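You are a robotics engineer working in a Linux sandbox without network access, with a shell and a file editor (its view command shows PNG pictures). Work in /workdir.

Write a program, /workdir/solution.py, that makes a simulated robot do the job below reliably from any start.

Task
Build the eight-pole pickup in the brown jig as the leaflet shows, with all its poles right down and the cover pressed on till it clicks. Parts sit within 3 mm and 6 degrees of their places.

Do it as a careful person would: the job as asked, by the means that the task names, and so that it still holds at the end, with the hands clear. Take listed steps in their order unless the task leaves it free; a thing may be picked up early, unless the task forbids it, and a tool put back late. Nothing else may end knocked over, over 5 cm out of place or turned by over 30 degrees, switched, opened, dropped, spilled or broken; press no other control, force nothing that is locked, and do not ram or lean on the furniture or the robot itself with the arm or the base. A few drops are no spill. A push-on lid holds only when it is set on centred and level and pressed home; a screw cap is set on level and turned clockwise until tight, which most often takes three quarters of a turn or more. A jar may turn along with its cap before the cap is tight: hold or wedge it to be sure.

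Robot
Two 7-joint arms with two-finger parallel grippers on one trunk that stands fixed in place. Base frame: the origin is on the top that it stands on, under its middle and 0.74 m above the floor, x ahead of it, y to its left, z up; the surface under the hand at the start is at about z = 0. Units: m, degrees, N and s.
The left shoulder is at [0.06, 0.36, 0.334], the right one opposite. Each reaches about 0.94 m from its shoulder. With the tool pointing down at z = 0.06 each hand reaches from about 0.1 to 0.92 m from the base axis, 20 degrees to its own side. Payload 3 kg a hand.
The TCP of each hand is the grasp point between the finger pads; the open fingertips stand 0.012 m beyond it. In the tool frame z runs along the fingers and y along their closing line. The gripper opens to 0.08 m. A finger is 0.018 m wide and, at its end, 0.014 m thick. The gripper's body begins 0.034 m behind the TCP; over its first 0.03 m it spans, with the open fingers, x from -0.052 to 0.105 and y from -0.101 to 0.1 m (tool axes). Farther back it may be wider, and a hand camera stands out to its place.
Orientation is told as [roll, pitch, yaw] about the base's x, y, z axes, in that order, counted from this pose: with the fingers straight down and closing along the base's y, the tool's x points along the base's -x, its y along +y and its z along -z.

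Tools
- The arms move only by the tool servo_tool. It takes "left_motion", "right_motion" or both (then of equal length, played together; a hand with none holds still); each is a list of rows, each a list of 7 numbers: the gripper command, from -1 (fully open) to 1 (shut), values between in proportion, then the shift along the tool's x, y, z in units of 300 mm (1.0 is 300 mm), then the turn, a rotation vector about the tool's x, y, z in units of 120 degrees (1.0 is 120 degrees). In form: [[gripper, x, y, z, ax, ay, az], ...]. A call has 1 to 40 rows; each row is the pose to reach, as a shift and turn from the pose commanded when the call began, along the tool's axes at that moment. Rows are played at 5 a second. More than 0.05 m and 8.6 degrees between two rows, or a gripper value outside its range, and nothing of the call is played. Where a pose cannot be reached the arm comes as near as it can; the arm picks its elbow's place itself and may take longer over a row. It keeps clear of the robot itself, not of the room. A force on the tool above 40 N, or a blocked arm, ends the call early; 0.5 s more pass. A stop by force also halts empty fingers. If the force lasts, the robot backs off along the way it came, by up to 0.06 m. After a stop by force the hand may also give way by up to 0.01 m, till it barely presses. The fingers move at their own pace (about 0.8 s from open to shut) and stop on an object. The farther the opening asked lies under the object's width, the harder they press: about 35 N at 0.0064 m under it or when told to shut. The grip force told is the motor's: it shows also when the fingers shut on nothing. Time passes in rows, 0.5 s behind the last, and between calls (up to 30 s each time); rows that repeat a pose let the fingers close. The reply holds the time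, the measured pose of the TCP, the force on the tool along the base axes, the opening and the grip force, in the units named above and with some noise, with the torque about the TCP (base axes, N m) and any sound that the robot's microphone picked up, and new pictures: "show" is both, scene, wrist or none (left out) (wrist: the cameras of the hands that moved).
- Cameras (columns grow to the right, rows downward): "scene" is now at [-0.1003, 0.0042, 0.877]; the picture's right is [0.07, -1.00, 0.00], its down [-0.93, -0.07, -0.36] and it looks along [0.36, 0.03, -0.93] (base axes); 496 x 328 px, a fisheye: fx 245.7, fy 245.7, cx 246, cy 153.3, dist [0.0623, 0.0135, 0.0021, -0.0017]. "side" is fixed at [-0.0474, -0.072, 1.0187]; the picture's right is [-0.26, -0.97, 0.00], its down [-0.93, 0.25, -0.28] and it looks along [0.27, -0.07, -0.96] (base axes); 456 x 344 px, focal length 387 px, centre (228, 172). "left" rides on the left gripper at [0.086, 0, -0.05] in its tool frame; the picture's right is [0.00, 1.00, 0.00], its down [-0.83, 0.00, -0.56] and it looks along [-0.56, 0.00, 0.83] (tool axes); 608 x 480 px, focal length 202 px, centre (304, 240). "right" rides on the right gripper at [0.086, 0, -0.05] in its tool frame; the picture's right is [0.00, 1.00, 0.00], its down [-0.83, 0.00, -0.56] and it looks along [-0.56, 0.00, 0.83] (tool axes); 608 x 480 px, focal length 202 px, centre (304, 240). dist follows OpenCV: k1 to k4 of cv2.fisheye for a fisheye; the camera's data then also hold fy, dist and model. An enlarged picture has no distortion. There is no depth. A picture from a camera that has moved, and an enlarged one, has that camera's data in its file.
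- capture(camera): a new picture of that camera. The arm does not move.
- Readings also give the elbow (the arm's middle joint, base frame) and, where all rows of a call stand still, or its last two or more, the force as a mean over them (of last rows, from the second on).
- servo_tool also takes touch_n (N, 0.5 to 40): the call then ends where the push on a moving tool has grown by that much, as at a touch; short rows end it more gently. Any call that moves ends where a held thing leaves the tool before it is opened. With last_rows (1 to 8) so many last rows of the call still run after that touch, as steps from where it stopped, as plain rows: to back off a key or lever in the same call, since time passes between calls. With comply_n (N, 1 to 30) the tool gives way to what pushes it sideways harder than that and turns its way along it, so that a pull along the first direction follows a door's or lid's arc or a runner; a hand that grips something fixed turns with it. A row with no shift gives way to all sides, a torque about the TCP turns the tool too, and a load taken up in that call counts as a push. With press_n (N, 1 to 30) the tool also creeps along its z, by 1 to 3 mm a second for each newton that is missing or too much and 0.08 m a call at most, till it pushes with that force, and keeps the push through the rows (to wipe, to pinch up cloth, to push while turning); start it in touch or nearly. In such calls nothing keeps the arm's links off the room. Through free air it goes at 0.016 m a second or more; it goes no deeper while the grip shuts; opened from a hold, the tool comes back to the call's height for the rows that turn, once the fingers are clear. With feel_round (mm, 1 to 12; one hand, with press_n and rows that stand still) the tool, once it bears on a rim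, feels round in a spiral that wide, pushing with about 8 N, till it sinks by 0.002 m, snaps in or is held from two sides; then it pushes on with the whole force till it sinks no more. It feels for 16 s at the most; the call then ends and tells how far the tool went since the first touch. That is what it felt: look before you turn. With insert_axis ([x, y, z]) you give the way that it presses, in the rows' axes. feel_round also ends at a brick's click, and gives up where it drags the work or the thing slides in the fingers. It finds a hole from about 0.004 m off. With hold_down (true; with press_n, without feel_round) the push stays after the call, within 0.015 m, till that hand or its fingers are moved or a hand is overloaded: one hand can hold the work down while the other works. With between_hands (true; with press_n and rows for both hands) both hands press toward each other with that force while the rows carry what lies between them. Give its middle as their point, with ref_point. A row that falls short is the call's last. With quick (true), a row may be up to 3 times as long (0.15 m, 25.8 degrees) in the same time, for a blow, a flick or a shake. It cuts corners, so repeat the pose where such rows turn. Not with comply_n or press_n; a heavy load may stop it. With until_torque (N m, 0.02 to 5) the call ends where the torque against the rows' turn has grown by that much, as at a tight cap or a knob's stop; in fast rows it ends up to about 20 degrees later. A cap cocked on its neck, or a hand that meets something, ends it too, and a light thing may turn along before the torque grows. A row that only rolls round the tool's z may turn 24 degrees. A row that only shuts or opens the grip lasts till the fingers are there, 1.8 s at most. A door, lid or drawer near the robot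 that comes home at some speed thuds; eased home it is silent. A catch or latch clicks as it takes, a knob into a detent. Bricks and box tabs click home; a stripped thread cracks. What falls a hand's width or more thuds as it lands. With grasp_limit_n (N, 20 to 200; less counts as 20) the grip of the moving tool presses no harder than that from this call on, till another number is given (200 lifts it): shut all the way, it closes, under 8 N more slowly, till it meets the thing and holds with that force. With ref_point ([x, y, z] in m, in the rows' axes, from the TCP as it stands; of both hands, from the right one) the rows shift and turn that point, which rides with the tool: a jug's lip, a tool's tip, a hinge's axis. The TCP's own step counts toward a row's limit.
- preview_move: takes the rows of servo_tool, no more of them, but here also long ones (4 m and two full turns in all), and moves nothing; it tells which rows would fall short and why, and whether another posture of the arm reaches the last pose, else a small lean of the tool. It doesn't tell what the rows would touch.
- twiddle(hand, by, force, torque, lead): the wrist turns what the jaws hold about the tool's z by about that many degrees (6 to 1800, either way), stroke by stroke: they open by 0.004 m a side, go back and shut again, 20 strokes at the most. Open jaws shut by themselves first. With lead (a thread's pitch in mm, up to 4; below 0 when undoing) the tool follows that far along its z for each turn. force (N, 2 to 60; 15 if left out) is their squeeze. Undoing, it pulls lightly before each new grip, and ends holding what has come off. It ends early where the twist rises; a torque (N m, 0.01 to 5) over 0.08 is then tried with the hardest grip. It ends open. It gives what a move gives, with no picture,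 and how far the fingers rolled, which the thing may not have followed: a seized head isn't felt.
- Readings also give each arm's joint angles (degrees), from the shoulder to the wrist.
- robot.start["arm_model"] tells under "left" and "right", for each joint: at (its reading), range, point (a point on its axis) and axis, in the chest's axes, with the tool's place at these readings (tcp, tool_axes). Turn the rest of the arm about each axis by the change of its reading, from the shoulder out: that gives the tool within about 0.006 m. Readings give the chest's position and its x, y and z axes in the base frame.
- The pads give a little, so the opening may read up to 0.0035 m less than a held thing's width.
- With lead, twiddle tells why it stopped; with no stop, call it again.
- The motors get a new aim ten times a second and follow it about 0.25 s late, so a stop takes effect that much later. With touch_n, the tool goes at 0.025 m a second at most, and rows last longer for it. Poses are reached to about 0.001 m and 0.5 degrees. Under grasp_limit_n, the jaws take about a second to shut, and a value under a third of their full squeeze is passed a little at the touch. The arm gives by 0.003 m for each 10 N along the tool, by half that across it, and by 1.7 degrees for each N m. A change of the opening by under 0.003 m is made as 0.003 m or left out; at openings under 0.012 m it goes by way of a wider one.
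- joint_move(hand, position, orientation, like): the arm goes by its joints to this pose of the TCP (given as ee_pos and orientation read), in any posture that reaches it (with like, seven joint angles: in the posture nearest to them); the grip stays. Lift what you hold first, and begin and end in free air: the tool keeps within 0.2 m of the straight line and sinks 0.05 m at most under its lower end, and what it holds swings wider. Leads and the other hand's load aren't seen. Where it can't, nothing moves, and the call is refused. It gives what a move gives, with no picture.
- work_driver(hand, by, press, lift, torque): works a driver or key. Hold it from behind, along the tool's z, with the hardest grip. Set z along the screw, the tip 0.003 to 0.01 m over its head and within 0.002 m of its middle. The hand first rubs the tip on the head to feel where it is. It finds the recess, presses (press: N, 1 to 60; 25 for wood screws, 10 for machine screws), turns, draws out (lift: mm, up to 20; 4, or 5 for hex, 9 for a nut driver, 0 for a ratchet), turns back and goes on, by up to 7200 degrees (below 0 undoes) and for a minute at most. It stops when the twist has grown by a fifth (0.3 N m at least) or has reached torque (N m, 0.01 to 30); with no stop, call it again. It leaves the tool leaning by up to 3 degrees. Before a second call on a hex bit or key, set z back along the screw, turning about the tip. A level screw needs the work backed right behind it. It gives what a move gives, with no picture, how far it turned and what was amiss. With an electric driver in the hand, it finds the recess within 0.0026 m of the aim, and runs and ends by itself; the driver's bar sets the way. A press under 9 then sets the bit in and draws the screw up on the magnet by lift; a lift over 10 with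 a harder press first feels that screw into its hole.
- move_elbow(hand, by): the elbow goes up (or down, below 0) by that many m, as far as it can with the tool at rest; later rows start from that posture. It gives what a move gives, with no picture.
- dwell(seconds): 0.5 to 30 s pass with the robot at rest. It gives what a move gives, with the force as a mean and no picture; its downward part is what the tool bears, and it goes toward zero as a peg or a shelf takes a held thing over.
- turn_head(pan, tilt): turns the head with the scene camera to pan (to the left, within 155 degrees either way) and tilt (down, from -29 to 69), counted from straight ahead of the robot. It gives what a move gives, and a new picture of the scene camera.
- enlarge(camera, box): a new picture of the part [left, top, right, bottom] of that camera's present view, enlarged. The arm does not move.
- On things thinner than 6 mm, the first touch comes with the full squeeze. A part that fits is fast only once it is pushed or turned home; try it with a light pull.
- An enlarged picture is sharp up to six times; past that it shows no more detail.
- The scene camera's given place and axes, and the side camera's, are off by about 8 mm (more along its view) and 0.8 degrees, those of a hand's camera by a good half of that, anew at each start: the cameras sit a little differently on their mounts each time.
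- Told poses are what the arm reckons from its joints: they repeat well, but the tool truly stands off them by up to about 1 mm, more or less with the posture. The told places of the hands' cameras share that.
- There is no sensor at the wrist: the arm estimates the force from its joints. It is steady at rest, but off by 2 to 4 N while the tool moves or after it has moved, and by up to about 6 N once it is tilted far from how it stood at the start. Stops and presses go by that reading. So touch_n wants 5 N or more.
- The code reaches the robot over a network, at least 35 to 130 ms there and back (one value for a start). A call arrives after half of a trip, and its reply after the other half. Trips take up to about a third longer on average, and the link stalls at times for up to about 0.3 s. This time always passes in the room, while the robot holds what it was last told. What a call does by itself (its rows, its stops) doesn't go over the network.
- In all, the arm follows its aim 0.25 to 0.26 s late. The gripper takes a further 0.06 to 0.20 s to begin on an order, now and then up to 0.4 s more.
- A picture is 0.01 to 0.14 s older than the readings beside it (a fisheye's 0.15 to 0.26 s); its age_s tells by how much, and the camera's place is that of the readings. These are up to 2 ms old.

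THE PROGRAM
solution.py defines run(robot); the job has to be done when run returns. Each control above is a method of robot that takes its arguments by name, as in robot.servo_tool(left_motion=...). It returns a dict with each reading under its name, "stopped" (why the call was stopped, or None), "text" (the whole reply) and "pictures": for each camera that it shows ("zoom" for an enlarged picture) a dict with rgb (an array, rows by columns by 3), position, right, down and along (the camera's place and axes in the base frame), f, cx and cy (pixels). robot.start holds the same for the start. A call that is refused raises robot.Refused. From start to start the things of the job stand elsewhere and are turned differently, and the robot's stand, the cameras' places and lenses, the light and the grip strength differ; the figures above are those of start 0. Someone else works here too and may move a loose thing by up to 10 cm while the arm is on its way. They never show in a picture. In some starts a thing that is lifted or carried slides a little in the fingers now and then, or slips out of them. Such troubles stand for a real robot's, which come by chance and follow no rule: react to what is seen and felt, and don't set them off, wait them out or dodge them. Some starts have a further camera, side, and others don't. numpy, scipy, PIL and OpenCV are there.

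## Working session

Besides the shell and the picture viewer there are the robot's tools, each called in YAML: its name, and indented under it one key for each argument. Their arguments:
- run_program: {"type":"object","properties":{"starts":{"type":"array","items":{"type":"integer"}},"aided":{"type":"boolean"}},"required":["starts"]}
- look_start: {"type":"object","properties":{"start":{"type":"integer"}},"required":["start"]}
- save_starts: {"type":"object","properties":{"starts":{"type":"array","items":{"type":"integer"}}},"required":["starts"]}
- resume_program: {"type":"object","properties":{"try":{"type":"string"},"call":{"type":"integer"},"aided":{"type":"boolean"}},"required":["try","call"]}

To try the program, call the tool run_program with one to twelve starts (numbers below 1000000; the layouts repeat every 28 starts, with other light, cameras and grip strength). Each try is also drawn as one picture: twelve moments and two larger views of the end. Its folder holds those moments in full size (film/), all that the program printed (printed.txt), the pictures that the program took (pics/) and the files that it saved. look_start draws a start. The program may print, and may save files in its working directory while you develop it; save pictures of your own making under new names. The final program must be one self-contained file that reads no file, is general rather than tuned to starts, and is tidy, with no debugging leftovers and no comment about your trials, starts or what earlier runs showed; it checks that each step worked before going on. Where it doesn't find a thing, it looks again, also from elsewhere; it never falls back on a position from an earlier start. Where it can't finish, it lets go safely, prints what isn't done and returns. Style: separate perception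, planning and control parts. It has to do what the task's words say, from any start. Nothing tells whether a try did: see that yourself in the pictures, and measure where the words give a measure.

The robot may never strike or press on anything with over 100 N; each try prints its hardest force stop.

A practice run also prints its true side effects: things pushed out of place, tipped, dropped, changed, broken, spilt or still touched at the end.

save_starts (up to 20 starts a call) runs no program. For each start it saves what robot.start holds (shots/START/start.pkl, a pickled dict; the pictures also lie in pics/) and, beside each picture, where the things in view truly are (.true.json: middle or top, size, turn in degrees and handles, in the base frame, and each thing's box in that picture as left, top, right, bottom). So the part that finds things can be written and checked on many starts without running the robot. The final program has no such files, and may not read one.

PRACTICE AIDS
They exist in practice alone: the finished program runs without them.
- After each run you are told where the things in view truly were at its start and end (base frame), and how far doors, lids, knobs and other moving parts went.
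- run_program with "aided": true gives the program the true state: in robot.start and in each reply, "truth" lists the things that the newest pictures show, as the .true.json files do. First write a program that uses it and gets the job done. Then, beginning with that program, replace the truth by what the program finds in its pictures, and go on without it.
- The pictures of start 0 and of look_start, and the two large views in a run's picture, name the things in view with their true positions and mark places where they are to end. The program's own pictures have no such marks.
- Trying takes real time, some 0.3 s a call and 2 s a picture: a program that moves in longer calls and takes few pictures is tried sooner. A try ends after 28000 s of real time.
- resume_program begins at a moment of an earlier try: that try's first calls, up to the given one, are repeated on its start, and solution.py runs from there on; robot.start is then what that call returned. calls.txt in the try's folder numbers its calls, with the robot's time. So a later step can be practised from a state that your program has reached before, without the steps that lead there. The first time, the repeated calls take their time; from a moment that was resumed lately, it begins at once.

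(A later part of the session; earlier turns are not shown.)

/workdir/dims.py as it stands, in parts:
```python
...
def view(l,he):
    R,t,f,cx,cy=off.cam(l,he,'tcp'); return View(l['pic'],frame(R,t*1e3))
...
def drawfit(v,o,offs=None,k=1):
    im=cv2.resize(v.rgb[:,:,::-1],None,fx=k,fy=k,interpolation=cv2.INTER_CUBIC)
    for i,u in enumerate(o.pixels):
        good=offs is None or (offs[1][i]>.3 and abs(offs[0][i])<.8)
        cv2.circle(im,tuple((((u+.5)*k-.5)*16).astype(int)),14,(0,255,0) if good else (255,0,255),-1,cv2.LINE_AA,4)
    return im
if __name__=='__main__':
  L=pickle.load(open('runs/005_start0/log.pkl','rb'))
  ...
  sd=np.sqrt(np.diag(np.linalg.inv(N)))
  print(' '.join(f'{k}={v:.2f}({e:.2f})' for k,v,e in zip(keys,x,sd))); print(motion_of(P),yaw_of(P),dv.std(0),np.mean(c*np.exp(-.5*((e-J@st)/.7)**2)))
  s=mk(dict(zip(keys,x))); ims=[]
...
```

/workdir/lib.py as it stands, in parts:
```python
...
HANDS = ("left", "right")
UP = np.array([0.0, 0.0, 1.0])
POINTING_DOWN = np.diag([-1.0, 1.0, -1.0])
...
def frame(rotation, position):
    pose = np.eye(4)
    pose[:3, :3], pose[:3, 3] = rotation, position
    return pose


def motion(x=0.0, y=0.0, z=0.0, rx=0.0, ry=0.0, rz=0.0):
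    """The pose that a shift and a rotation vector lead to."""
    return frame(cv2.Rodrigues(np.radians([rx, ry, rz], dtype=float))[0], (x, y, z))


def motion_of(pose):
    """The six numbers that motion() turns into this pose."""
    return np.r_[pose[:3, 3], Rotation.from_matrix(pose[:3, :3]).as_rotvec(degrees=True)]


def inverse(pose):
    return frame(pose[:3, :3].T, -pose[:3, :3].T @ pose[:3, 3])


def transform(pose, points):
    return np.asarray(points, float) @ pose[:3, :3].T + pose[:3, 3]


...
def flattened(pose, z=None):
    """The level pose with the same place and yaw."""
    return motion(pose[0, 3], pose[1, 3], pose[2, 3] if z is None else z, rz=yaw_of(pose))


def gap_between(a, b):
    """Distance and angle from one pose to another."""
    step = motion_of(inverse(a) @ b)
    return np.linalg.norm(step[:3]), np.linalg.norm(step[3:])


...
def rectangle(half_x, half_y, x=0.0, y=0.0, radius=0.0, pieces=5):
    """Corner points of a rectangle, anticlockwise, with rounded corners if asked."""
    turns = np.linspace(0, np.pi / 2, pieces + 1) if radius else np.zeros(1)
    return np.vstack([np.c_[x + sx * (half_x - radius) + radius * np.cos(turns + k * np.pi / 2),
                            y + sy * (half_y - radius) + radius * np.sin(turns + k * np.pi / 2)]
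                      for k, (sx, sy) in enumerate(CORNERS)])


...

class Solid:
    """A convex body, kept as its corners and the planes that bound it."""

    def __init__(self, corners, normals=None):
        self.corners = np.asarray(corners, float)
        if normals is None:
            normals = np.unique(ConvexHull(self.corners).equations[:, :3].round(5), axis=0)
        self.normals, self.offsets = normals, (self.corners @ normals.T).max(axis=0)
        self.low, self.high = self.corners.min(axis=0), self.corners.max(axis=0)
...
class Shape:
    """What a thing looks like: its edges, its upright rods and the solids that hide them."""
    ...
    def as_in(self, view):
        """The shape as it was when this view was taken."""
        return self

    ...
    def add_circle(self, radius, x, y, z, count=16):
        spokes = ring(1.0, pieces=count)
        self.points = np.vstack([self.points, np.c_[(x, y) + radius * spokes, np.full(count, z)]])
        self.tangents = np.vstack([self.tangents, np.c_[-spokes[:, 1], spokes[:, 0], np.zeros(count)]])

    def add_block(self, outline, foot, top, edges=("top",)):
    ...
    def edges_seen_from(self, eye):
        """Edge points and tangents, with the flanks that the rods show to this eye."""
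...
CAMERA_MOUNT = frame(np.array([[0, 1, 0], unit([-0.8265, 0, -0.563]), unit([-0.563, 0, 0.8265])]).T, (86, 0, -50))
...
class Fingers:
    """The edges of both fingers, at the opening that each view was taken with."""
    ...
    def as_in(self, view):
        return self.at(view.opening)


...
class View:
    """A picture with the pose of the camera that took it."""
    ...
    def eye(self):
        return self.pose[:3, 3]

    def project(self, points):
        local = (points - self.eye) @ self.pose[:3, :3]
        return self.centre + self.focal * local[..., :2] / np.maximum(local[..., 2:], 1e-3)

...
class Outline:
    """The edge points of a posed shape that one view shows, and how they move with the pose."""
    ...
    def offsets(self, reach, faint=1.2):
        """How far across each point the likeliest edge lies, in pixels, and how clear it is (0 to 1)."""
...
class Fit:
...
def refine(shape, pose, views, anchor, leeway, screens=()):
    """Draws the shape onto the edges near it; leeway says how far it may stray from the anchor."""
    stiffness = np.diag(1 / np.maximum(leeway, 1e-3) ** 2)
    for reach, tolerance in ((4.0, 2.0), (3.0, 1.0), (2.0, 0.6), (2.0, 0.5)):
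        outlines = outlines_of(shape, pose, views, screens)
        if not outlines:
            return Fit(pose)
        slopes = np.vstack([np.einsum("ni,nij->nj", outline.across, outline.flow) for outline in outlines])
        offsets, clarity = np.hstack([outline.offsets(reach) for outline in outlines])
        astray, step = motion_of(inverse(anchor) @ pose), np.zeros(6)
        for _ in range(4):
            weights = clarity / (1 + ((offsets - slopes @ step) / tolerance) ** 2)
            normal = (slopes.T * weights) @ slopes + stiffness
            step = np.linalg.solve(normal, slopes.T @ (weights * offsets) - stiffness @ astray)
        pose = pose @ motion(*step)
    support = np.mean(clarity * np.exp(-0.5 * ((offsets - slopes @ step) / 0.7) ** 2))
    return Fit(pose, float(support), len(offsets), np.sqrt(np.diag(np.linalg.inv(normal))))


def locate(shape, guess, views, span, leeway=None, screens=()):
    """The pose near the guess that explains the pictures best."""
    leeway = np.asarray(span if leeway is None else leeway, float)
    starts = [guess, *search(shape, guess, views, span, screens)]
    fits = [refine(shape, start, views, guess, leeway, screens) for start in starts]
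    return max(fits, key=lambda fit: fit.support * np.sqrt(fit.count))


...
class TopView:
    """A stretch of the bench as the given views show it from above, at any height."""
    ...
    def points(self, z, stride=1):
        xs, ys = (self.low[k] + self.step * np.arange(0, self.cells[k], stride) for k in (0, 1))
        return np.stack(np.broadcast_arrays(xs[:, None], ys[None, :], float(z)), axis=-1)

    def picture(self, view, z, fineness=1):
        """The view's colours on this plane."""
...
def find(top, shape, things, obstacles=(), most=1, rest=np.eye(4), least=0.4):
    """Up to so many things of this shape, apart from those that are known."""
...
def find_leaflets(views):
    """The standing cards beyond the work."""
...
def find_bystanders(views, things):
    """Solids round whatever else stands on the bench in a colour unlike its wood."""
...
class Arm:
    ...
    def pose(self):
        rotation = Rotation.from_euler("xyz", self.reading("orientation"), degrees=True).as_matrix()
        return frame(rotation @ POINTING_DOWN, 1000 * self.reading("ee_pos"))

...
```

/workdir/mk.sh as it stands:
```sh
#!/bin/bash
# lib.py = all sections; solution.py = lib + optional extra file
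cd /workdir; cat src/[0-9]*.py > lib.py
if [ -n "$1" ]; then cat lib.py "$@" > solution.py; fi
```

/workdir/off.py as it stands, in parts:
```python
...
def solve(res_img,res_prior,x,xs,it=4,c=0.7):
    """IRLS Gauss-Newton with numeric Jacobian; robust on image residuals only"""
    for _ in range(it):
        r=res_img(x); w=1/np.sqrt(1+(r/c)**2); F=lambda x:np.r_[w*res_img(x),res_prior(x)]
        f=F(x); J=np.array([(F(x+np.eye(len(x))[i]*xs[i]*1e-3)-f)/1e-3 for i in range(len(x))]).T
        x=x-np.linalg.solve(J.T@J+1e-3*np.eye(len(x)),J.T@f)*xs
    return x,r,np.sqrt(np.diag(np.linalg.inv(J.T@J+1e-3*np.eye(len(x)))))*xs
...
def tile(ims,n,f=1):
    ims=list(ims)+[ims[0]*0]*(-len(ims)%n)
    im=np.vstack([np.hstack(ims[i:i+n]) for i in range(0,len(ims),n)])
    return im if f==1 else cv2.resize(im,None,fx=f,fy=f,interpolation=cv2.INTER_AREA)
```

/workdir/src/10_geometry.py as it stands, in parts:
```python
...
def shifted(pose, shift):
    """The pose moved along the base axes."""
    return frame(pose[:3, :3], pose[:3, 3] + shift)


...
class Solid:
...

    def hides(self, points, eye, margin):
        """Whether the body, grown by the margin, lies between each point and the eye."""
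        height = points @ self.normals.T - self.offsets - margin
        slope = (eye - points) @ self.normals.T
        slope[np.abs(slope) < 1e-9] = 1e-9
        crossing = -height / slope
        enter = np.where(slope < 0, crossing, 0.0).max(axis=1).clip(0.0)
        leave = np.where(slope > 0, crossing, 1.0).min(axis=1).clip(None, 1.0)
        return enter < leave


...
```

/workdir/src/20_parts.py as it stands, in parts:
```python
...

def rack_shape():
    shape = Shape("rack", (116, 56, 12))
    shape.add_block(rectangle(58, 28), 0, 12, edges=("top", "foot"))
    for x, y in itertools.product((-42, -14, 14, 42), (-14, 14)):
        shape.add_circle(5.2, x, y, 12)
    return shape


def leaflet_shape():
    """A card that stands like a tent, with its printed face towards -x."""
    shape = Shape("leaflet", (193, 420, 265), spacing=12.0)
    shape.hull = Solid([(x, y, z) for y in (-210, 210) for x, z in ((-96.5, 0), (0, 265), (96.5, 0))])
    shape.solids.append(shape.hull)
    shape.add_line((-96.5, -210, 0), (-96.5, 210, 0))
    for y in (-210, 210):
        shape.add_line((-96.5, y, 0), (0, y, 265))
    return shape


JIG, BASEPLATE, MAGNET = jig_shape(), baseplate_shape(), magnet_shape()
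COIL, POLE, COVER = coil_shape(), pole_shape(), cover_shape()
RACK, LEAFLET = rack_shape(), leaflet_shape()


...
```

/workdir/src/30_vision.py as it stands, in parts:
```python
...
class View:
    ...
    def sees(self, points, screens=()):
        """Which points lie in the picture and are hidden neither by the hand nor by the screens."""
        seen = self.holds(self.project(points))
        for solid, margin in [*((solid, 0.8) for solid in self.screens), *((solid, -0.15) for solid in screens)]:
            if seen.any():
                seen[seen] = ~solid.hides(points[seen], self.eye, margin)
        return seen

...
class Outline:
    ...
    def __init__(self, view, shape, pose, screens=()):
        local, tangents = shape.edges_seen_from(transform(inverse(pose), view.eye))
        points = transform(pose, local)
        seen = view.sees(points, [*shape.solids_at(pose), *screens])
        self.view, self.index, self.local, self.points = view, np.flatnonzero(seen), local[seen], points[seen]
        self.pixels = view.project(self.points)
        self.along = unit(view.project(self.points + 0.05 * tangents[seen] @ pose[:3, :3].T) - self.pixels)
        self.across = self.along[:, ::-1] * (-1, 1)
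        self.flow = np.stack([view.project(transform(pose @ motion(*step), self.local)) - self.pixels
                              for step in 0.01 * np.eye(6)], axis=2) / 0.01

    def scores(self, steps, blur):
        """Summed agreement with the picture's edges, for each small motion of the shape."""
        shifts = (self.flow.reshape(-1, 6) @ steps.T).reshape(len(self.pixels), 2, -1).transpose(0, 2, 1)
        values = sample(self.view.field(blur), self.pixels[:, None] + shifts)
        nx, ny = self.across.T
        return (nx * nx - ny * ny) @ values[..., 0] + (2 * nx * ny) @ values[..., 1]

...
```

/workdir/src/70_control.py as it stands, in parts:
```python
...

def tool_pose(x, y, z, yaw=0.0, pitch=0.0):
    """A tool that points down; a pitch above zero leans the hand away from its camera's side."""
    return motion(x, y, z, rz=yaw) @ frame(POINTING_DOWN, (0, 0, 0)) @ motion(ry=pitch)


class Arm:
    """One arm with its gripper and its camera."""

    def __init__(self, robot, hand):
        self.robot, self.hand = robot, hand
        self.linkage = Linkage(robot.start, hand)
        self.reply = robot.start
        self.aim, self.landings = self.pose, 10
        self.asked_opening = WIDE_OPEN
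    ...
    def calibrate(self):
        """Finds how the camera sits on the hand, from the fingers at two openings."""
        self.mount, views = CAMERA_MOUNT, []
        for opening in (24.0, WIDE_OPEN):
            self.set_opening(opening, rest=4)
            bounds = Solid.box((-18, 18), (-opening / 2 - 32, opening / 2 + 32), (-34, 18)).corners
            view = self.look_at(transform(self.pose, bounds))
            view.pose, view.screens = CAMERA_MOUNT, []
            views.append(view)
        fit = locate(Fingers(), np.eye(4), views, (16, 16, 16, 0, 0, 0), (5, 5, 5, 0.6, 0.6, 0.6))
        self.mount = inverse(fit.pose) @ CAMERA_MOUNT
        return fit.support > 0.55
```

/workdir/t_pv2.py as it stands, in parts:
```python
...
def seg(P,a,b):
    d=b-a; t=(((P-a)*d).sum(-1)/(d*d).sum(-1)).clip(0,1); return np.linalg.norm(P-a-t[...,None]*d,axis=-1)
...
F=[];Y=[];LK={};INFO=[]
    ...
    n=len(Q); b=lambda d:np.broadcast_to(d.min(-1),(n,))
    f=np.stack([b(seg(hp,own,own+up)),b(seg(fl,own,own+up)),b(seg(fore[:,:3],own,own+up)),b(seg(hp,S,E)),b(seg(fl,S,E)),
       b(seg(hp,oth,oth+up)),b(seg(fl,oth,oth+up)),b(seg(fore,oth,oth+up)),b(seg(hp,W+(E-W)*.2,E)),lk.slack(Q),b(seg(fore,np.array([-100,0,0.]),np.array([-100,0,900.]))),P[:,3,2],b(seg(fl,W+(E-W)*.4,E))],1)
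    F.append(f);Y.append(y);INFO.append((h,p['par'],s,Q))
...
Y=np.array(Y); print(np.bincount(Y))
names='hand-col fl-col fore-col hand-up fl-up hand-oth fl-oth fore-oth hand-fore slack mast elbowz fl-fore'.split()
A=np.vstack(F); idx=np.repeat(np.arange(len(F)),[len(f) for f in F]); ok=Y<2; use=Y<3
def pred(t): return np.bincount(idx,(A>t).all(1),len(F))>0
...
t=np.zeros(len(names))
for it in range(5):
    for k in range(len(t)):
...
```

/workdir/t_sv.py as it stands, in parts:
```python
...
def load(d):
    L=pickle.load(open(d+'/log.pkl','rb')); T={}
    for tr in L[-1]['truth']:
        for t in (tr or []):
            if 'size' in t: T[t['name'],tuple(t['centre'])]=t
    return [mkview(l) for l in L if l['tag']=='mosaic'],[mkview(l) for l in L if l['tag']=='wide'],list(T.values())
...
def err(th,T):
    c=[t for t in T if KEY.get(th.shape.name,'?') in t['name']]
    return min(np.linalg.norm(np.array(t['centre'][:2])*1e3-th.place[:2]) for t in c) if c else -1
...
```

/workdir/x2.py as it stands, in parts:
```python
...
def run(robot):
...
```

View /workdir/v/a.png

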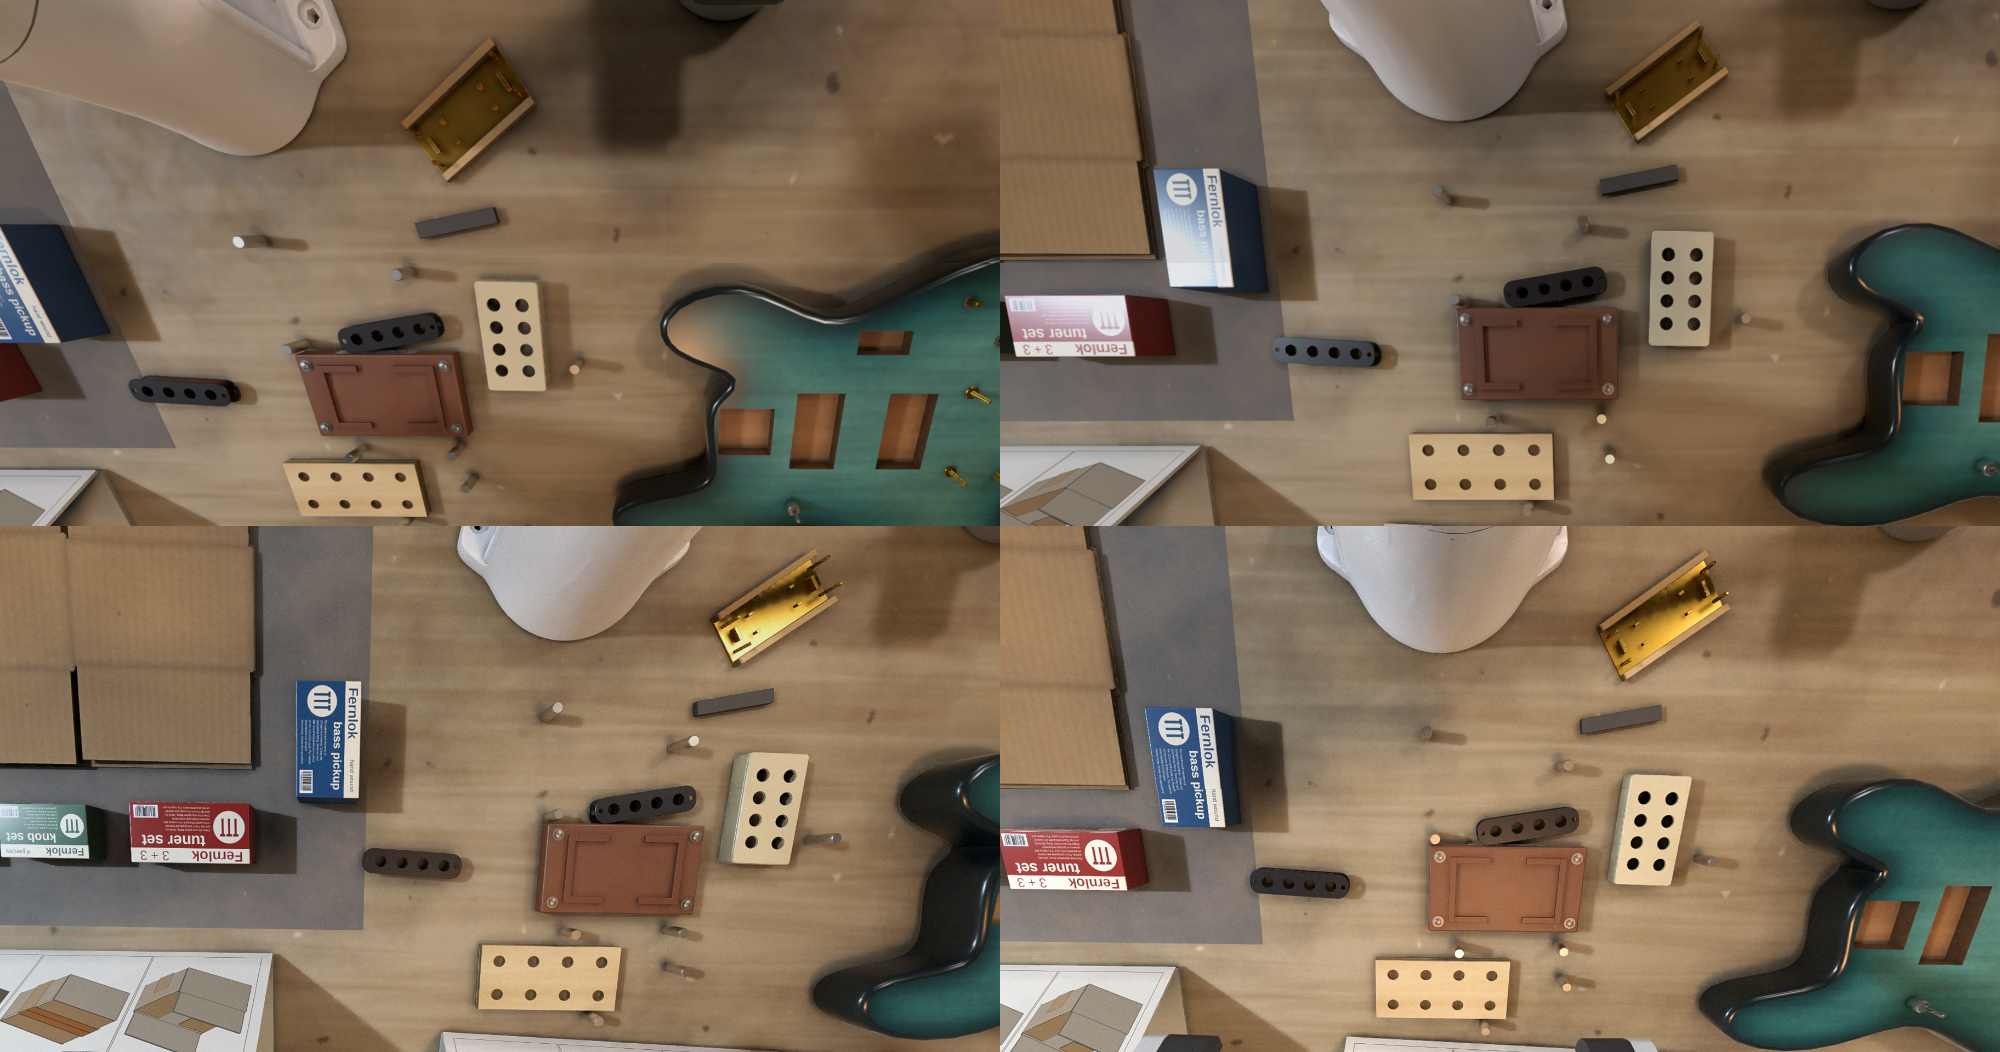

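```bash
cd /workdir; cat > dims2.py <<'E'
import pickle,sys,numpy as np,cv2,off,t_sv
from lib import *
from dims import drawfit
def fitdims(mk,d,groups,z0=-.3,sv=.7):
    """groups: list of (views, pose)"""
    keys=list(d); x=np.array([d[k] for k in keys],float); x0=x.copy(); n=len(x)
    items=[[v,P] for V,P in groups for v in V]
    for reach,tol in ((6,3),(5,2),(4,1.5),(3,1),(2,.6),(2,.5),(2,.4)):
        s=mk(dict(zip(keys,x))); N=np.diag(np.full(n,1/3.**2)); g=-(x-x0)/9; sup=[]
        alt=[]
        for i in range(n):
            for h in (1e-3,-1e-3):
                y=x.copy(); y[i]+=h; t=mk(dict(zip(keys,y)))
                if len(t.edges_seen_from(np.array([99,99,99.]))[0])==len(s.edges_seen_from(np.array([99,99,99.]))[0]): break
            alt.append((t,h))
        for it in items:
            v,P=it; f=refine(s,P,[v],flattened(P,z0),(3,3,.2,.02,.02,1)); Q=it[1]=f.pose; sup.append(f.support)
            o=Outline(v,s,Q); e,c=o.offsets(reach); eye=transform(inverse(Q),v.eye)
            J=np.stack([((v.project(transform(Q,t.edges_seen_from(eye)[0][o.index]))-o.pixels)*o.across).sum(1)/h for t,h in alt],1)
            S=np.einsum('ni,nij->nj',o.across,o.flow)[:,[0,1,5]]; w=c/(1+(e/tol)**2)
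            J=J-S@np.linalg.solve((S.T*w)@S+1e-3*np.eye(3),(S.T*w)@J)
            N+=(J.T*w)@J; g+=J.T@(w*e)
        x+=np.linalg.solve(N,g); print(' '.join(f'{k}={v:.2f}' for k,v in zip(keys,x)),np.mean(sup).round(2))
    return mk(dict(zip(keys,x))),items
def rack(d):
    s=Shape('rack',(128,60,12)); s.add_block(rectangle(d['L'],d['W']),0,d['H'],edges=('top','foot'))
    for i in (-1.5,-.5,.5,1.5):
        for j in (-1,1): s.add_circle(d['r'],i*d['p'],j*d['q'],d['H'])
    return s
if __name__=='__main__':
    d=dict(L=63,W=29,H=12,r=5.3,p=32,q=15); G=[]
    for k in (0,1,4):
        M,W,T=t_sv.load(f'runs/011_start{k}'); f=locate(rack(d),motion(426,-238,0,rz=90),M,(14,10,0,0,0,0),(10,10,.3,.02,.02,1)); print(f.pose[:3,3],f.support); G.append((M,f.pose))
    s,items=fitdims(rack,d,G)
    v,P=items[2]; o=Outline(v,s,P); im=drawfit(v,o,o.offsets(2),2); c=(2*o.pixels.mean(0)).astype(int); cv2.imwrite('v/a.png',im[c[1]-200:c[1]+200,c[0]-350:c[0]+350])
E
python dims2.py
```

```text
[ 426.9  -250.89   -0.49] 0.36377378400139604
[ 427.74 -250.23    0.13] 0.3351097932762771
[ 426.99 -250.31    0.72] 0.3514130303279622
L=65.18 W=30.45 H=7.49 r=5.32 p=32.24 q=15.99 0.4
L=65.33 W=30.73 H=7.14 r=5.42 p=32.23 q=16.10 0.65
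L=65.33 W=30.82 H=7.14 r=5.43 p=32.24 q=16.11 0.74
L=65.30 W=30.87 H=7.27 r=5.44 p=32.24 q=16.11 0.77
L=65.28 W=30.90 H=7.38 r=5.44 p=32.23 q=16.11 0.78
L=65.27 W=30.91 H=7.41 r=5.44 p=32.23 q=16.11 0.79
L=65.27 W=30.91 H=7.41 r=5.44 p=32.23 q=16.11 0.79
```

```bash
cd /workdir; python - <<'E'
s=open('src/20_parts.py').read()
a=s.index('def rack_shape'); b=s.index('def leaflet_shape')
s=s[:a]+'''def rack_shape():
    shape = Shape("rack", (130.6, 61.8, 7.5))
    shape.add_block(rectangle(65.3, 30.9), 0, 7.4, edges=("top", "foot"))
    for x, y in itertools.product((-48.35, -16.1, 16.1, 48.35), (-16.1, 16.1)):
        shape.add_circle(5.44, x, y, 7.4)
    return shape


def box_shape(length, width, height):
    shape = Shape("box", (length, width, height))
    shape.add_block(rectangle(length / 2, width / 2), 0, height, edges=("top", "foot", "sides"))
    return shape


'''+s[b:]
s=s.replace('RACK, LEAFLET = rack_shape(), leaflet_shape()','RACK, LEAFLET = rack_shape(), leaflet_shape()\nBOXES = (box_shape(90, 52, 36), box_shape(100, 50, 34))')
open('src/20_parts.py','w').write(s)
s=open('src/30_vision.py').read()
old=s[s.index('        self.flow = np.stack([view.project'):s.index('    def scores')]
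s=s.replace(old,'''        axes = pose[:3, :3].T
        speeds = np.concatenate([np.broadcast_to(axes, (len(self.points), 3, 3)),
                                 np.radians(np.cross(axes, (self.points - pose[:3, 3])[:, None]))], axis=1)
        self.flow = (view.project(self.points[:, None] + 0.01 * speeds) - self.pixels[:, None]).swapaxes(1, 2) / 0.01

''')
s=s.replace('''        self.view, self.index, self.local, self.points = view, np.flatnonzero(seen), local[seen], points[seen]''','''        self.view, self.index, self.points = view, np.flatnonzero(seen), points[seen]''')
s=s.replace('''        for solid, margin in [*((solid, 0.8) for solid in self.screens), *((solid, -0.15) for solid in screens)]:
            if seen.any():
''','''        if not seen.any():
            return seen
        for solid, margin in [*((solid, 0.8) for solid in self.screens), *((solid, -0.15) for solid in screens)]:
            if seen.any() and solid.may_hide(points, self.eye):
''')
open('src/30_vision.py','w').write(s)
s=open('src/10_geometry.py').read()
s=s.replace('''    def hides(self''','''    def may_hide(self, points, eye):
        """False if one of its planes has the eye and all the points well outside."""
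        return np.minimum((points @ self.normals.T).min(axis=0), self.normals @ eye).__sub__(self.offsets).max() < 1

    def hides(self''').replace("np.minimum((points @ self.normals.T).min(axis=0), self.normals @ eye).__sub__(self.offsets).max() < 1","(np.minimum((points @ self.normals.T).min(axis=0), self.normals @ eye) - self.offsets).max() < 1")
open('src/10_geometry.py','w').write(s)
E
./mk.sh
cat > t_sv2.py <<'E'
import time,sys,off,cProfile
from t_sv import *
def go(d):
    M,W,T=load(d); t0=time.time(); top=TopView(M,(50,-700),(500,40),2.0); things=[]; print(d[-7:],end=' ')
    for shape,n in ((JIG,1),(RACK,1),(COVER,1),(BASEPLATE,1),(BOXES[0],1),(BOXES[1],1),(COIL,2)):
        f=find(top,shape,things,most=n+1,least=0); print(shape.name[:4],' '.join(f'{t.support:.2f}'+(f'/{err(t,T):.1f}' if k<n and err(t,T)>=0 else '') for k,t in enumerate(f)),end='; '); things+=f[:n]
        if shape is JIG:
            for v in M:
                g=locate(JIG,f[0].pose,[v],(2,2,0,0,0,0),(2,2,.01,.01,.01,.01)); v.pose=shifted(v.pose,f[0].pose[:3,3]-g.pose[:3,3])
            top=TopView(M,(50,-700),(500,40),2.0)
    t1=time.time(); LF=find_leaflets(W); t2=time.time(); B=find_bystanders(W,things+LF); t3=time.time()
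    top=TopView(M,(50,-660),(500,40))
    for shape,n in ((MAGNET,1),(POLE,8)):
        f=find(top,shape,things,B+[l.hull for l in LF],most=n+2,least=0); print('\n   '*(n==1),shape.name,' '.join(f'{t.support:.2f}'+('' if err(t,T)<2.5 else f'/{err(t,T):.0f}') for t in f),end=';'); things+=f[:n]
    print(' LF',' '.join(f'{t.support:.2f}/{err(t,T):.0f}' for t in LF),f'time {t1-t0:.0f} {t2-t1:.0f} {t3-t2:.0f} {time.time()-t3:.0f}')
    big=TopView(W,(20,-850),(560,260),1.0); im=np.median([big.picture(v,0) for v in W],axis=0).astype('u1')[:,:,::-1].copy()
    for s in B+[t.hull for t in things+LF]: cv2.polylines(im,[cv2.convexHull((s.corners[:,1::-1]-big.low[::-1]).round().astype('i4'))],True,(0,255,0),1)
    return im
ims=[go(d) for d in sys.argv[1:]]
cv2.imwrite('v/t.png',off.tile(ims,2 if len(ims)<7 else 3,0.9 if len(ims)<7 else .6))
E
OMP_NUM_THREADS=1 python t_sv2.py runs/011_start{0,1,2,3,4,5} > /tmp/a.txt & OMP_NUM_THREADS=1 python t_sv2.py runs/011_start{6,7,8,9,10,11} > /tmp/b.txt; wait; cat /tmp/a.txt /tmp/b.txt
```

```text
_start0 jig 0.57 0.16; rack 0.69 0.24; cove 0.66/0.8 0.23; base 0.70/0.2 0.27; box 0.58 0.46; box 0.57 0.34; coil 0.69/0.8 0.58/0.6 0.34; 
    magnet 0.68 0.34/521 0.34/518; pole 0.64 0.62 0.58 0.55 0.55 0.55 0.54 0.51 0.24/29 0.23/9; LF 0.73/2 0.55/145 time 28 6 6 9
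_start1 jig 0.48 0.16; rack 0.57 0.23; cove 0.62/0.9 0.17; base 0.50/0.5 0.27; box 0.43 0.41; box 0.46 0.27; coil 0.61/0.3 0.59/0.4 0.19; 
    magnet 0.64 0.24/205 0.20/248; pole 0.54 0.53 0.53 0.52 0.52 0.47 0.46 0.45 0.25/8 0.23/9; LF 0.62/4 0.57/3 time 28 6 6 9
_start2 jig 0.56 0.17; rack 0.70 0.17; cove 0.72/1.4 0.27; base 0.71/1.2 0.12; box 0.49 0.19; box 0.15 0.11; coil 0.66/0.9 0.57/1.2 0.20; 
    magnet 0.58 0.30/85 0.22/288; pole 0.60 0.58 0.58 0.57 0.55 0.53 0.53 0.52 0.20/101 0.18/10; LF 0.64/1 0.74/2 0.71/9 time 27 6 6 7
_start3 jig 0.37 0.16; rack 0.47 0.17; cove 0.40/1.1 0.27; base 0.44/2.7 0.22; box 0.36 0.34; box 0.50 0.19; coil 0.42/1.3 0.41/0.6 0.25; 
    magnet 0.42 0.25/418 0.25/355; pole 0.38 0.37 0.36 0.35 0.33 0.30 0.30/9 0.29 0.26/9 0.25; LF 0.50/9 0.57/2 0.50/6 time 22 6 6 9
_start4 jig 0.47 0.17; rack 0.58 0.22; cove 0.66/1.3 0.20; base 0.62/1.1 0.29; box 0.52 0.38; box 0.49 0.18; coil 0.58/0.8 0.50/0.3 0.29; 
    magnet 0.79 0.27/381 0.26/382; pole 0.58 0.56 0.56 0.56 0.54 0.54 0.52 0.46 0.22/11 0.22/9; LF 0.66/3 0.56/2 time 22 4 4 9
_start5 jig 0.61 0.18; rack 0.69 0.25; cove 0.63/0.4 0.24; base 0.73/0.0 0.30; box 0.56 0.47; box 0.60 0.37; coil 0.68/1.2 0.62/0.5 0.23; 
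    magnet 0.79 0.33/272 0.32/282; pole 0.68 0.58 0.57 0.56 0.53 0.50 0.46 0.21/109 0.20/9 0.20/11; LF 0.72/3 0.55/133 time 27 6 5 8
_start6 jig 0.51 0.17; rack 0.72 0.26; cove 0.68/0.8 0.22; base 0.70/1.2 0.28; box 0.41 0.38; box 0.48 0.30; coil 0.69/1.5 0.64/0.9 0.26; 
    magnet 0.74 0.29/346 0.28/174; pole 0.59 0.58 0.58 0.57 0.53 0.52 0.50 0.47 0.21/7 0.21/9; LF 0.69/2 0.62/3 time 28 5 6 9
_start7 jig 0.49 0.17; rack 0.70 0.23; cove 0.63/0.5 0.30; base 0.77/0.8 0.28; box 0.59 0.46; box 0.67 0.35; coil 0.69/1.1 0.64/0.9 0.22; 
    magnet 0.77 0.40/371 0.40/382; pole 0.65 0.63 0.63 0.59 0.57 0.56 0.52 0.43 0.24/19 0.22/19; LF 0.70/3 0.56/1 time 27 6 6 9
_start8 jig 0.51 0.16; rack 0.62 0.24; cove 0.55/1.3 0.21; base 0.57/2.0 0.27; box 0.47 0.43; box 0.48 0.26; coil 0.57/1.4 0.53/1.1 0.28; 
    magnet 0.55 0.27/375 0.25/325; pole 0.54 0.52 0.48 0.45 0.43 0.40 0.38 0.32 0.29/357 0.19/10; LF 0.66/1 0.48/1 time 27 6 6 8
_start9 jig 0.49 0.17; rack 0.61 0.23; cove 0.66/1.4 0.29; base 0.65/1.4 0.32; box 0.53 0.47; box 0.62 0.37; coil 0.69/0.6 0.63/1.7 0.22; 
    magnet 0.83 0.23/160 0.22/155; pole 0.65 0.63 0.62 0.62 0.56 0.56 0.54 0.54 0.29/9 0.28/9; LF 0.62/2 0.59/3 time 20 5 5 9
start10 jig 0.35 0.15; rack 0.67 0.22; cove 0.63/0.7 0.16; base 0.68/0.4 0.28; box 0.43 0.41; box 0.39 0.30; coil 0.56/0.9 0.55/1.3 0.23; 
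    magnet 0.73 0.30/230 0.29/262; pole 0.53 0.52 0.50 0.48 0.45 0.40 0.39 0.33 0.20/7 0.18/72; LF 0.64/2 0.60/4 time 23 6 6 10
start11 jig 0.49 0.16; rack 0.62 0.24; cove 0.68/1.8 0.20; base 0.62/1.3 0.30; box 0.47 0.43; box 0.55 0.39; coil 0.68/1.9 0.67/1.2 0.24; 
    magnet 0.74 0.36/315 0.21/325; pole 0.64 0.61 0.59 0.54 0.53 0.52 0.51 0.51 0.29/9 0.24/129; LF 0.65/3 0.51/1 time 26 6 5 8/workdir/lib.py:608: RuntimeWarning: overflow encountered in multiply
  return cv2.distanceTransform(1 - mask, cv2.DIST_L2, 3) * self.step <= margin
/workdir/lib.py:608: RuntimeWarning: overflow encountered in multiply
  return cv2.distanceTransform(1 - mask, cv2.DIST_L2, 3) * self.step <= margin
```

```bash
cd /workdir; cat > t_c2.py <<'E'
import pickle,glob,off,sys
from lib import *
from dims import drawfit
np.set_printoptions(suppress=True,precision=2,linewidth=200)
ims=[]
for d in sorted(glob.glob('runs/011_*')):
    L=[l for l in pickle.load(open(d+'/log.pkl','rb')) if l['tag']=='finger']
    for k in (0,2):
        V=[View(dict(rgb=l['rgb'],f=l['f'],cx=l['cx'],cy=l['cy']),CAMERA_MOUNT,[],round(l['opening'],1)) for l in L[k:k+2]]
        f=locate(Fingers(),np.eye(4),V,(16,16,16,0,0,0),(5,5,5,.6,.6,.6))
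        g=locate(Fingers(),f.pose,V,(3,3,3,0,0,0),(5,5,5,.6,.6,.6))
        print(d[-7:],k,motion_of(inverse(f.pose)),round(f.support,2),motion_of(inverse(g.pose)),round(g.support,2),[v.opening for v in V])
        if d.endswith('t3'):
            for v in V: o=Outline(v,Fingers().as_in(v),f.pose); ims.append(drawfit(v,o,o.offsets(2),1.3))
cv2.imwrite('v/a.png',off.tile(ims,2))
E
python t_c2.py
```

```text
_start0 0 [ 0.31  1.19 -3.96 -0.78  0.25  0.17] 0.88 [ 0.31  1.19 -3.97 -0.78  0.26  0.17] 0.88 [24.3, 80.0]
_start0 2 [-1.81 -3.06  0.22 -0.16  0.18 -0.02] 0.89 [-1.8  -3.06  0.22 -0.16  0.19 -0.02] 0.89 [24.3, 80.0]
_start1 0 [-3.84 -1.16  2.85  0.02  0.    0.02] 0.83 [-3.84 -1.16  2.85  0.02  0.    0.02] 0.83 [24.2, 79.4]
_start1 2 [-2.74 -3.05  4.28 -0.14  0.32  0.52] 0.9 [-2.73 -3.05  4.28 -0.14  0.33  0.53] 0.9 [24.5, 80.0]
start10 0 [ 5.88 -2.87 -0.37 -0.19  0.43 -0.05] 0.85 [ 5.88 -2.87 -0.38 -0.19  0.46 -0.05] 0.85 [24.0, 80.1]
start10 2 [-0.73  0.57 -5.08 -0.34  0.29  0.07] 0.88 [-0.72  0.57 -5.08 -0.35  0.31  0.07] 0.88 [24.0, 79.6]
start11 0 [ 1.32  3.19 -3.39 -0.1  -0.19 -0.41] 0.85 [ 1.32  3.19 -3.39 -0.11 -0.2  -0.42] 0.84 [24.3, 79.8]
start11 2 [ 2.8   0.16 -6.89 -0.38  0.4   0.4 ] 0.79 [ 2.81  0.16 -6.9  -0.38  0.43  0.42] 0.79 [23.9, 80.2]
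_start2 0 [ 1.25  1.4  -2.4   0.13  0.24 -0.25] 0.88 [ 1.25  1.4  -2.41  0.13  0.25 -0.26] 0.88 [24.4, 79.8]
_start2 2 [ 7.08  0.97 -9.26 -0.01  0.31  0.02] 0.87 [ 7.08  0.97 -9.27 -0.01  0.34  0.02] 0.86 [24.4, 80.1]
_start3 0 [-8.82  5.05  9.42 -0.12 -0.27 -0.9 ] 0.4 [-7.24  4.3   8.75  0.42  0.22  0.29] 0.82 [24.0, 79.5]
_start3 2 [-2.65  4.55 -4.61 -0.    0.13 -0.7 ] 0.85 [-2.65  4.55 -4.61 -0.01  0.13 -0.72] 0.85 [24.0, 80.1]
_start4 0 [ 2.84 -0.79 -2.52  0.01  0.42  0.07] 0.84 [ 2.85 -0.79 -2.52  0.01  0.45  0.07] 0.84 [23.4, 79.6]
_start4 2 [ 4.79 -4.34  0.88 -0.45 -0.27  0.31] 0.87 [ 4.78 -4.34  0.89 -0.45 -0.29  0.31] 0.87 [24.5, 79.9]
_start5 0 [ 0.65  4.93  5.83 -0.51  0.11  0.04] 0.9 [ 0.65  4.93  5.83 -0.51  0.11  0.03] 0.9 [23.8, 79.8]
_start5 2 [ 2.64 -1.17 -4.92  0.19  0.25 -0.3 ] 0.86 [ 2.64 -1.18 -4.92  0.19  0.27 -0.31] 0.86 [24.1, 79.5]
_start6 0 [-3.86  2.5   4.83  0.13  0.24  0.18] 0.86 [-3.86  2.5   4.83  0.13  0.25  0.18] 0.86 [24.1, 80.0]
_start6 2 [ 5.12 -1.   -6.12 -0.16  0.42  0.36] 0.89 [ 5.13 -1.   -6.13 -0.16  0.45  0.37] 0.89 [24.4, 80.0]
_start7 0 [ 0.17 -2.17 -5.62 -0.01  0.02 -0.05] 0.86 [ 0.17 -2.17 -5.62 -0.01  0.03 -0.05] 0.86 [24.2, 79.9]
_start7 2 [ 0.72  1.26 -3.25 -0.24  0.09  0.28] 0.88 [ 0.72  1.26 -3.25 -0.24  0.09  0.28] 0.88 [23.6, 79.8]
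_start8 0 [ 1.75  1.1  -1.19  0.1  -0.06 -0.41] 0.83 [ 1.75  1.1  -1.19  0.09 -0.06 -0.42] 0.83 [24.3, 80.1]
_start8 2 [ 1.57  2.43 -1.87 -0.39  0.42 -0.09] 0.88 [ 1.57  2.43 -1.87 -0.39  0.45 -0.09] 0.88 [24.0, 79.5]
_start9 0 [-3.79  2.15  0.46 -0.02  0.07 -0.09] 0.89 [-3.79  2.15  0.46 -0.02  0.07 -0.09] 0.89 [24.0, 79.9]
_start9 2 [-4.38  0.7   1.85  0.21 -0.17  0.32] 0.87 [-4.39  0.7   1.85  0.22 -0.19  0.33] 0.87 [24.0, 79.9]
```

View /workdir/v/a.png

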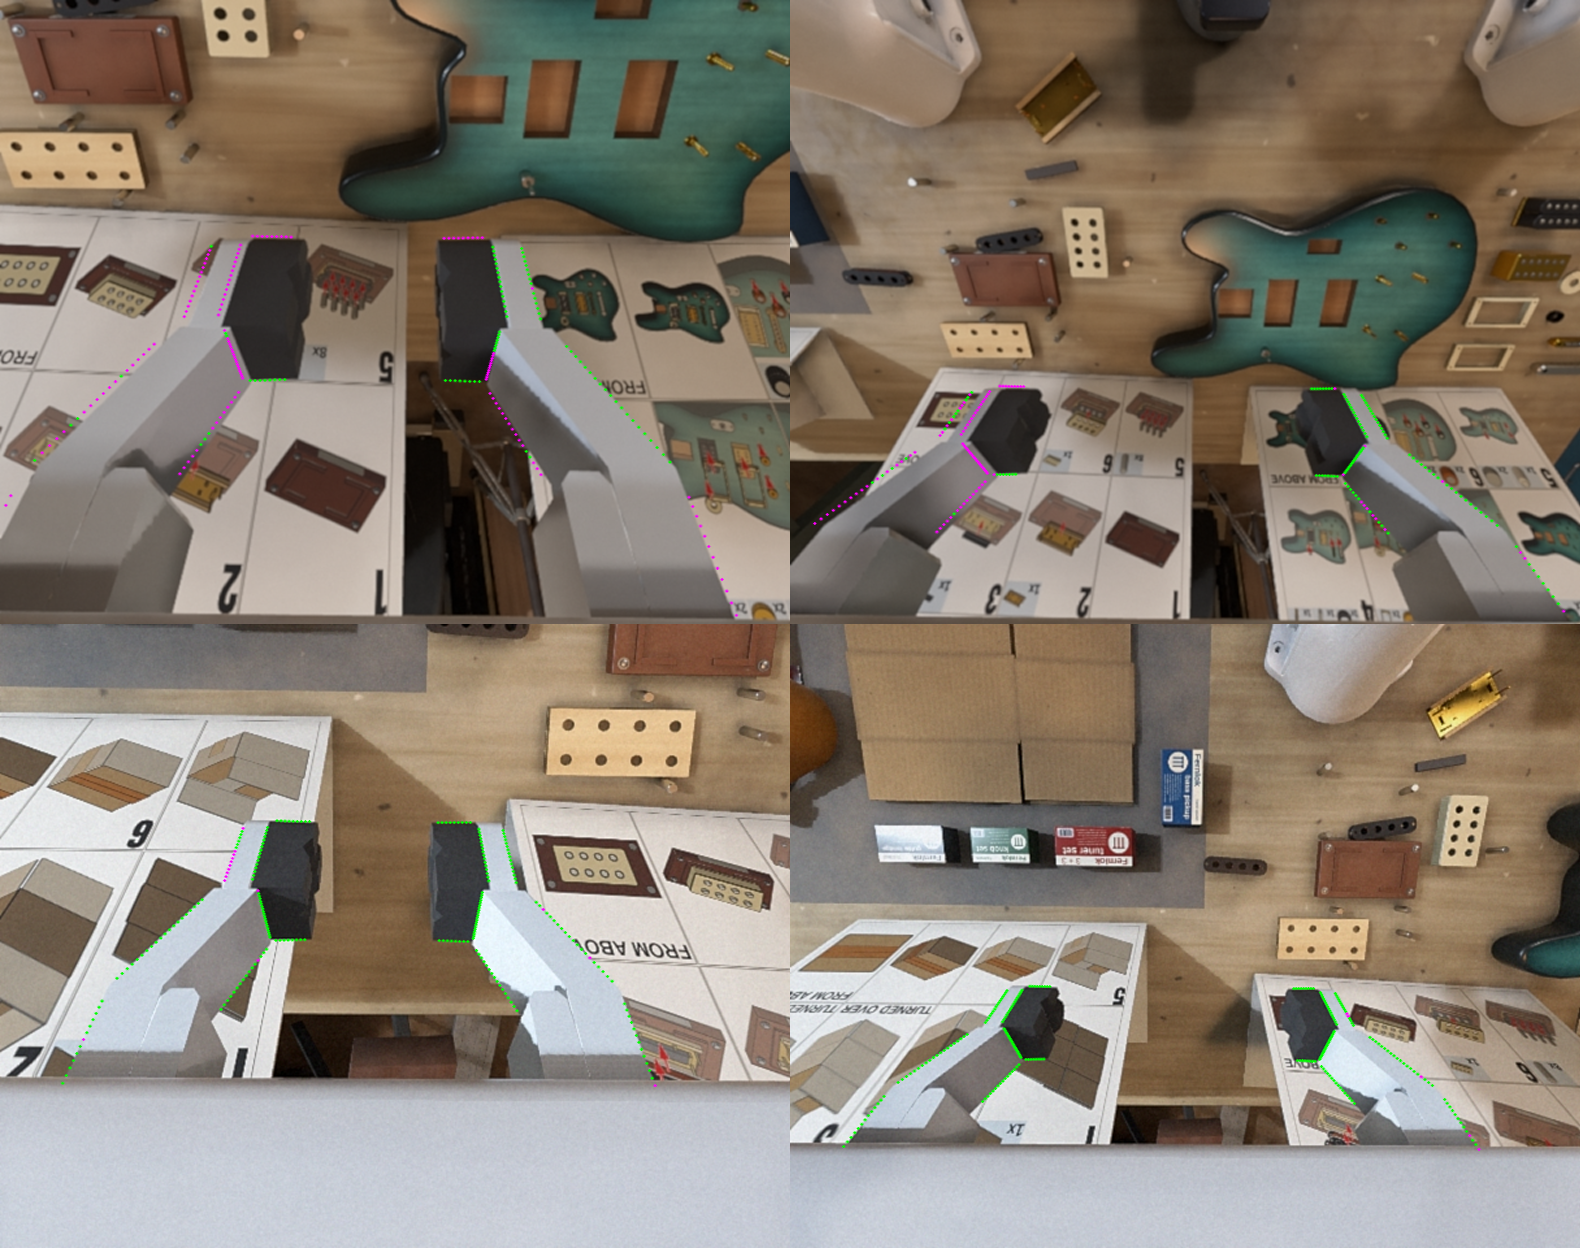

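```bash
cd /workdir; python - <<'E'
s=open('t_pv2.py').read()
s=s.replace("b(seg(hp,S,E)),b(seg(fl,S,E)),","b(seg(hp,m0,m1)),b(seg(fl,m0,m1)),").replace("b(seg(fore,np.array([-100,0,0.]),np.array([-100,0,900.])))","b(seg(fore,m0,m1))").replace("F=[];Y","m0=np.array([0,0,0.]);m1=np.array([-130,0,850.])\nF=[];Y").replace('hand-up fl-up','hand-mast fl-mast')
s=s.replace("for it in range(5)","for it in range(2)").replace("[:25]","[:0]")
s+='''
for u in ([95,115,180,70,90,95,115,180,0,3,120,0,0],[100,125,185,90,110,100,125,185,0,4,130,200,0],[105,135,190,100,120,105,135,190,0,4,140,250,0]):
    p=pred(np.array(u)); print(u,'false ok',(p&~ok&use).sum(),'false no',(~p&ok).sum(),'servo ok but no',(~p&(Y==0)).sum())
t=np.array([100,125,185,90,110,100,125,185,0,4,130,200,0]); p=pred(t)
for i in np.flatnonzero(p&~ok)[:25]: print(INFO[i][0],np.array(INFO[i][1]),(F[i]>t).all(1).sum(),re.sub(r'short by.*degrees;','',INFO[i][2])[10:70],INFO[i][3][(F[i]>t).all(1)][np.argmax(F[i][(F[i]>t).all(1),11])])
# servo success against the highest elbow that is clear
import collections
for h in HANDS:
    C=collections.defaultdict(list)
    for i in np.flatnonzero(p):
        if INFO[i][0]==h: g=(F[i]>t).all(1); C[int(np.abs(INFO[i][3][g][:,2]).min()//15)*15].append(Y[i])
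    print(h,{k:np.bincount(v,minlength=3).tolist() for k,v in sorted(C.items())})
'''
open('t_pv2.py','w').write(s)
E
python t_pv2.py
```

```text
[456 331 389]
{'hand-col': 93, 'fl-col': 108, 'fore-col': 186, 'hand-mast': 48, 'fl-mast': 0, 'hand-oth': 93, 'fl-oth': 96, 'fore-oth': 180, 'hand-fore': 0, 'slack': 0, 'mast': 0, 'elbowz': 0, 'fl-fore': 0} false ok 15 false no 11 of 787 389
{'hand-col': 93, 'fl-col': 108, 'fore-col': 186, 'hand-mast': 48, 'fl-mast': 0, 'hand-oth': 93, 'fl-oth': 96, 'fore-oth': 180, 'hand-fore': 0, 'slack': 0, 'mast': 0, 'elbowz': 0, 'fl-fore': 0} false ok 15 false no 11 of 787 389
[95, 115, 180, 70, 90, 95, 115, 180, 0, 3, 120, 0, 0] false ok 7 false no 27 servo ok but no 3
[100, 125, 185, 90, 110, 100, 125, 185, 0, 4, 130, 200, 0] false ok 2 false no 61 servo ok but no 11
[105, 135, 190, 100, 120, 105, 135, 190, 0, 4, 140, 250, 0] false ok 2 false no 98 servo ok but no 20
left [ 302. -342.   45.   41.  -10.] 5 row 3: the arm would meet the other arm;  no clear posture r [ 86.  62. -20.  68.  10.  57. 111.]
right [ 149. -168.   43.  146.   20.] 28 4, 5 (row 2: the arm would meet the robot's body;  no clear  [ -49.  -32.  129.  153. -158.  -17.   95.]
left {0: [237, 37, 0], 15: [6, 4, 1], 30: [2, 4, 0], 45: [0, 1, 0], 75: [1, 0, 0]}
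right {0: [192, 206, 0], 15: [5, 13, 0], 30: [0, 5, 0], 45: [2, 6, 1], 60: [0, 3, 0], 105: [0, 2, 0]}
```

```bash
cd /workdir; python - <<'E'
s=open('src/70_control.py').read()
a=s.index('def tool_pose'); b=s.index('class Arm')
s=s[:a]+s[b:]
s=s.replace('''        fit = locate(Fingers(), np.eye(4), views, (16, 16, 16, 0, 0, 0), (5, 5, 5, 0.6, 0.6, 0.6))
''','''        fit = Fit(np.eye(4))
        for span in (16, 4, 2):
            fit = locate(Fingers(), fit.pose, views, (span, span, span, 0, 0, 0), (5, 5, 5, 0.6, 0.6, 0.6))
''').replace('fit.support > 0.55','fit.support > 0.65')
open('src/70_control.py','w').write(s)
s=open('src/10_geometry.py').read()
s=s.replace('''def gap_between''','''def raised(pose, height):
    return shifted(pose, height * UP)


def tool_pose(x, y, z, yaw=0.0, pitch=0.0):
    """A tool that points down; a pitch above zero leans the hand away from its camera's side."""
    return motion(x, y, z, rz=yaw) @ frame(POINTING_DOWN, (0, 0, 0)) @ motion(ry=pitch)


def station_of(tool):
    """The five numbers that tool_pose() turns into this pose."""
    return np.r_[tool[:3, 3], np.degrees([np.arctan2(-tool[0, 1], tool[1, 1]), np.arctan2(tool[2, 0], -tool[2, 2])])]


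def wrapped(angle):
    return (angle + 180) % 360 - 180


def gap_between''')
s=s.replace('''class Solid:''','''def distance_to_segment(points, start, end):
    share = ((points - start) @ (end - start) / np.sum((end - start) ** 2)).clip(0, 1)
    return np.linalg.norm(points - start - share[..., None] * (end - start), axis=-1)


class Solid:''')
open('src/10_geometry.py','w').write(s)
E
python - <<'E'
import sys; sys.path.insert(0,'/workdir')
import subprocess; subprocess.run('/workdir/mk.sh')
from lib import *
print(station_of(tool_pose(1,2,3,130,25)),station_of(tool_pose(1,2,3,-40,-35)),tool_pose(0,0,0,0,30).round(2))
E
```

```text
[  1.   2.   3. 130.  25.] [  1.   2.   3. -40. -35.] [[-0.87  0.   -0.5   0.  ]
 [ 0.    1.    0.    0.  ]
 [ 0.5   0.   -0.87  0.  ]
 [ 0.    0.    0.    1.  ]]
```

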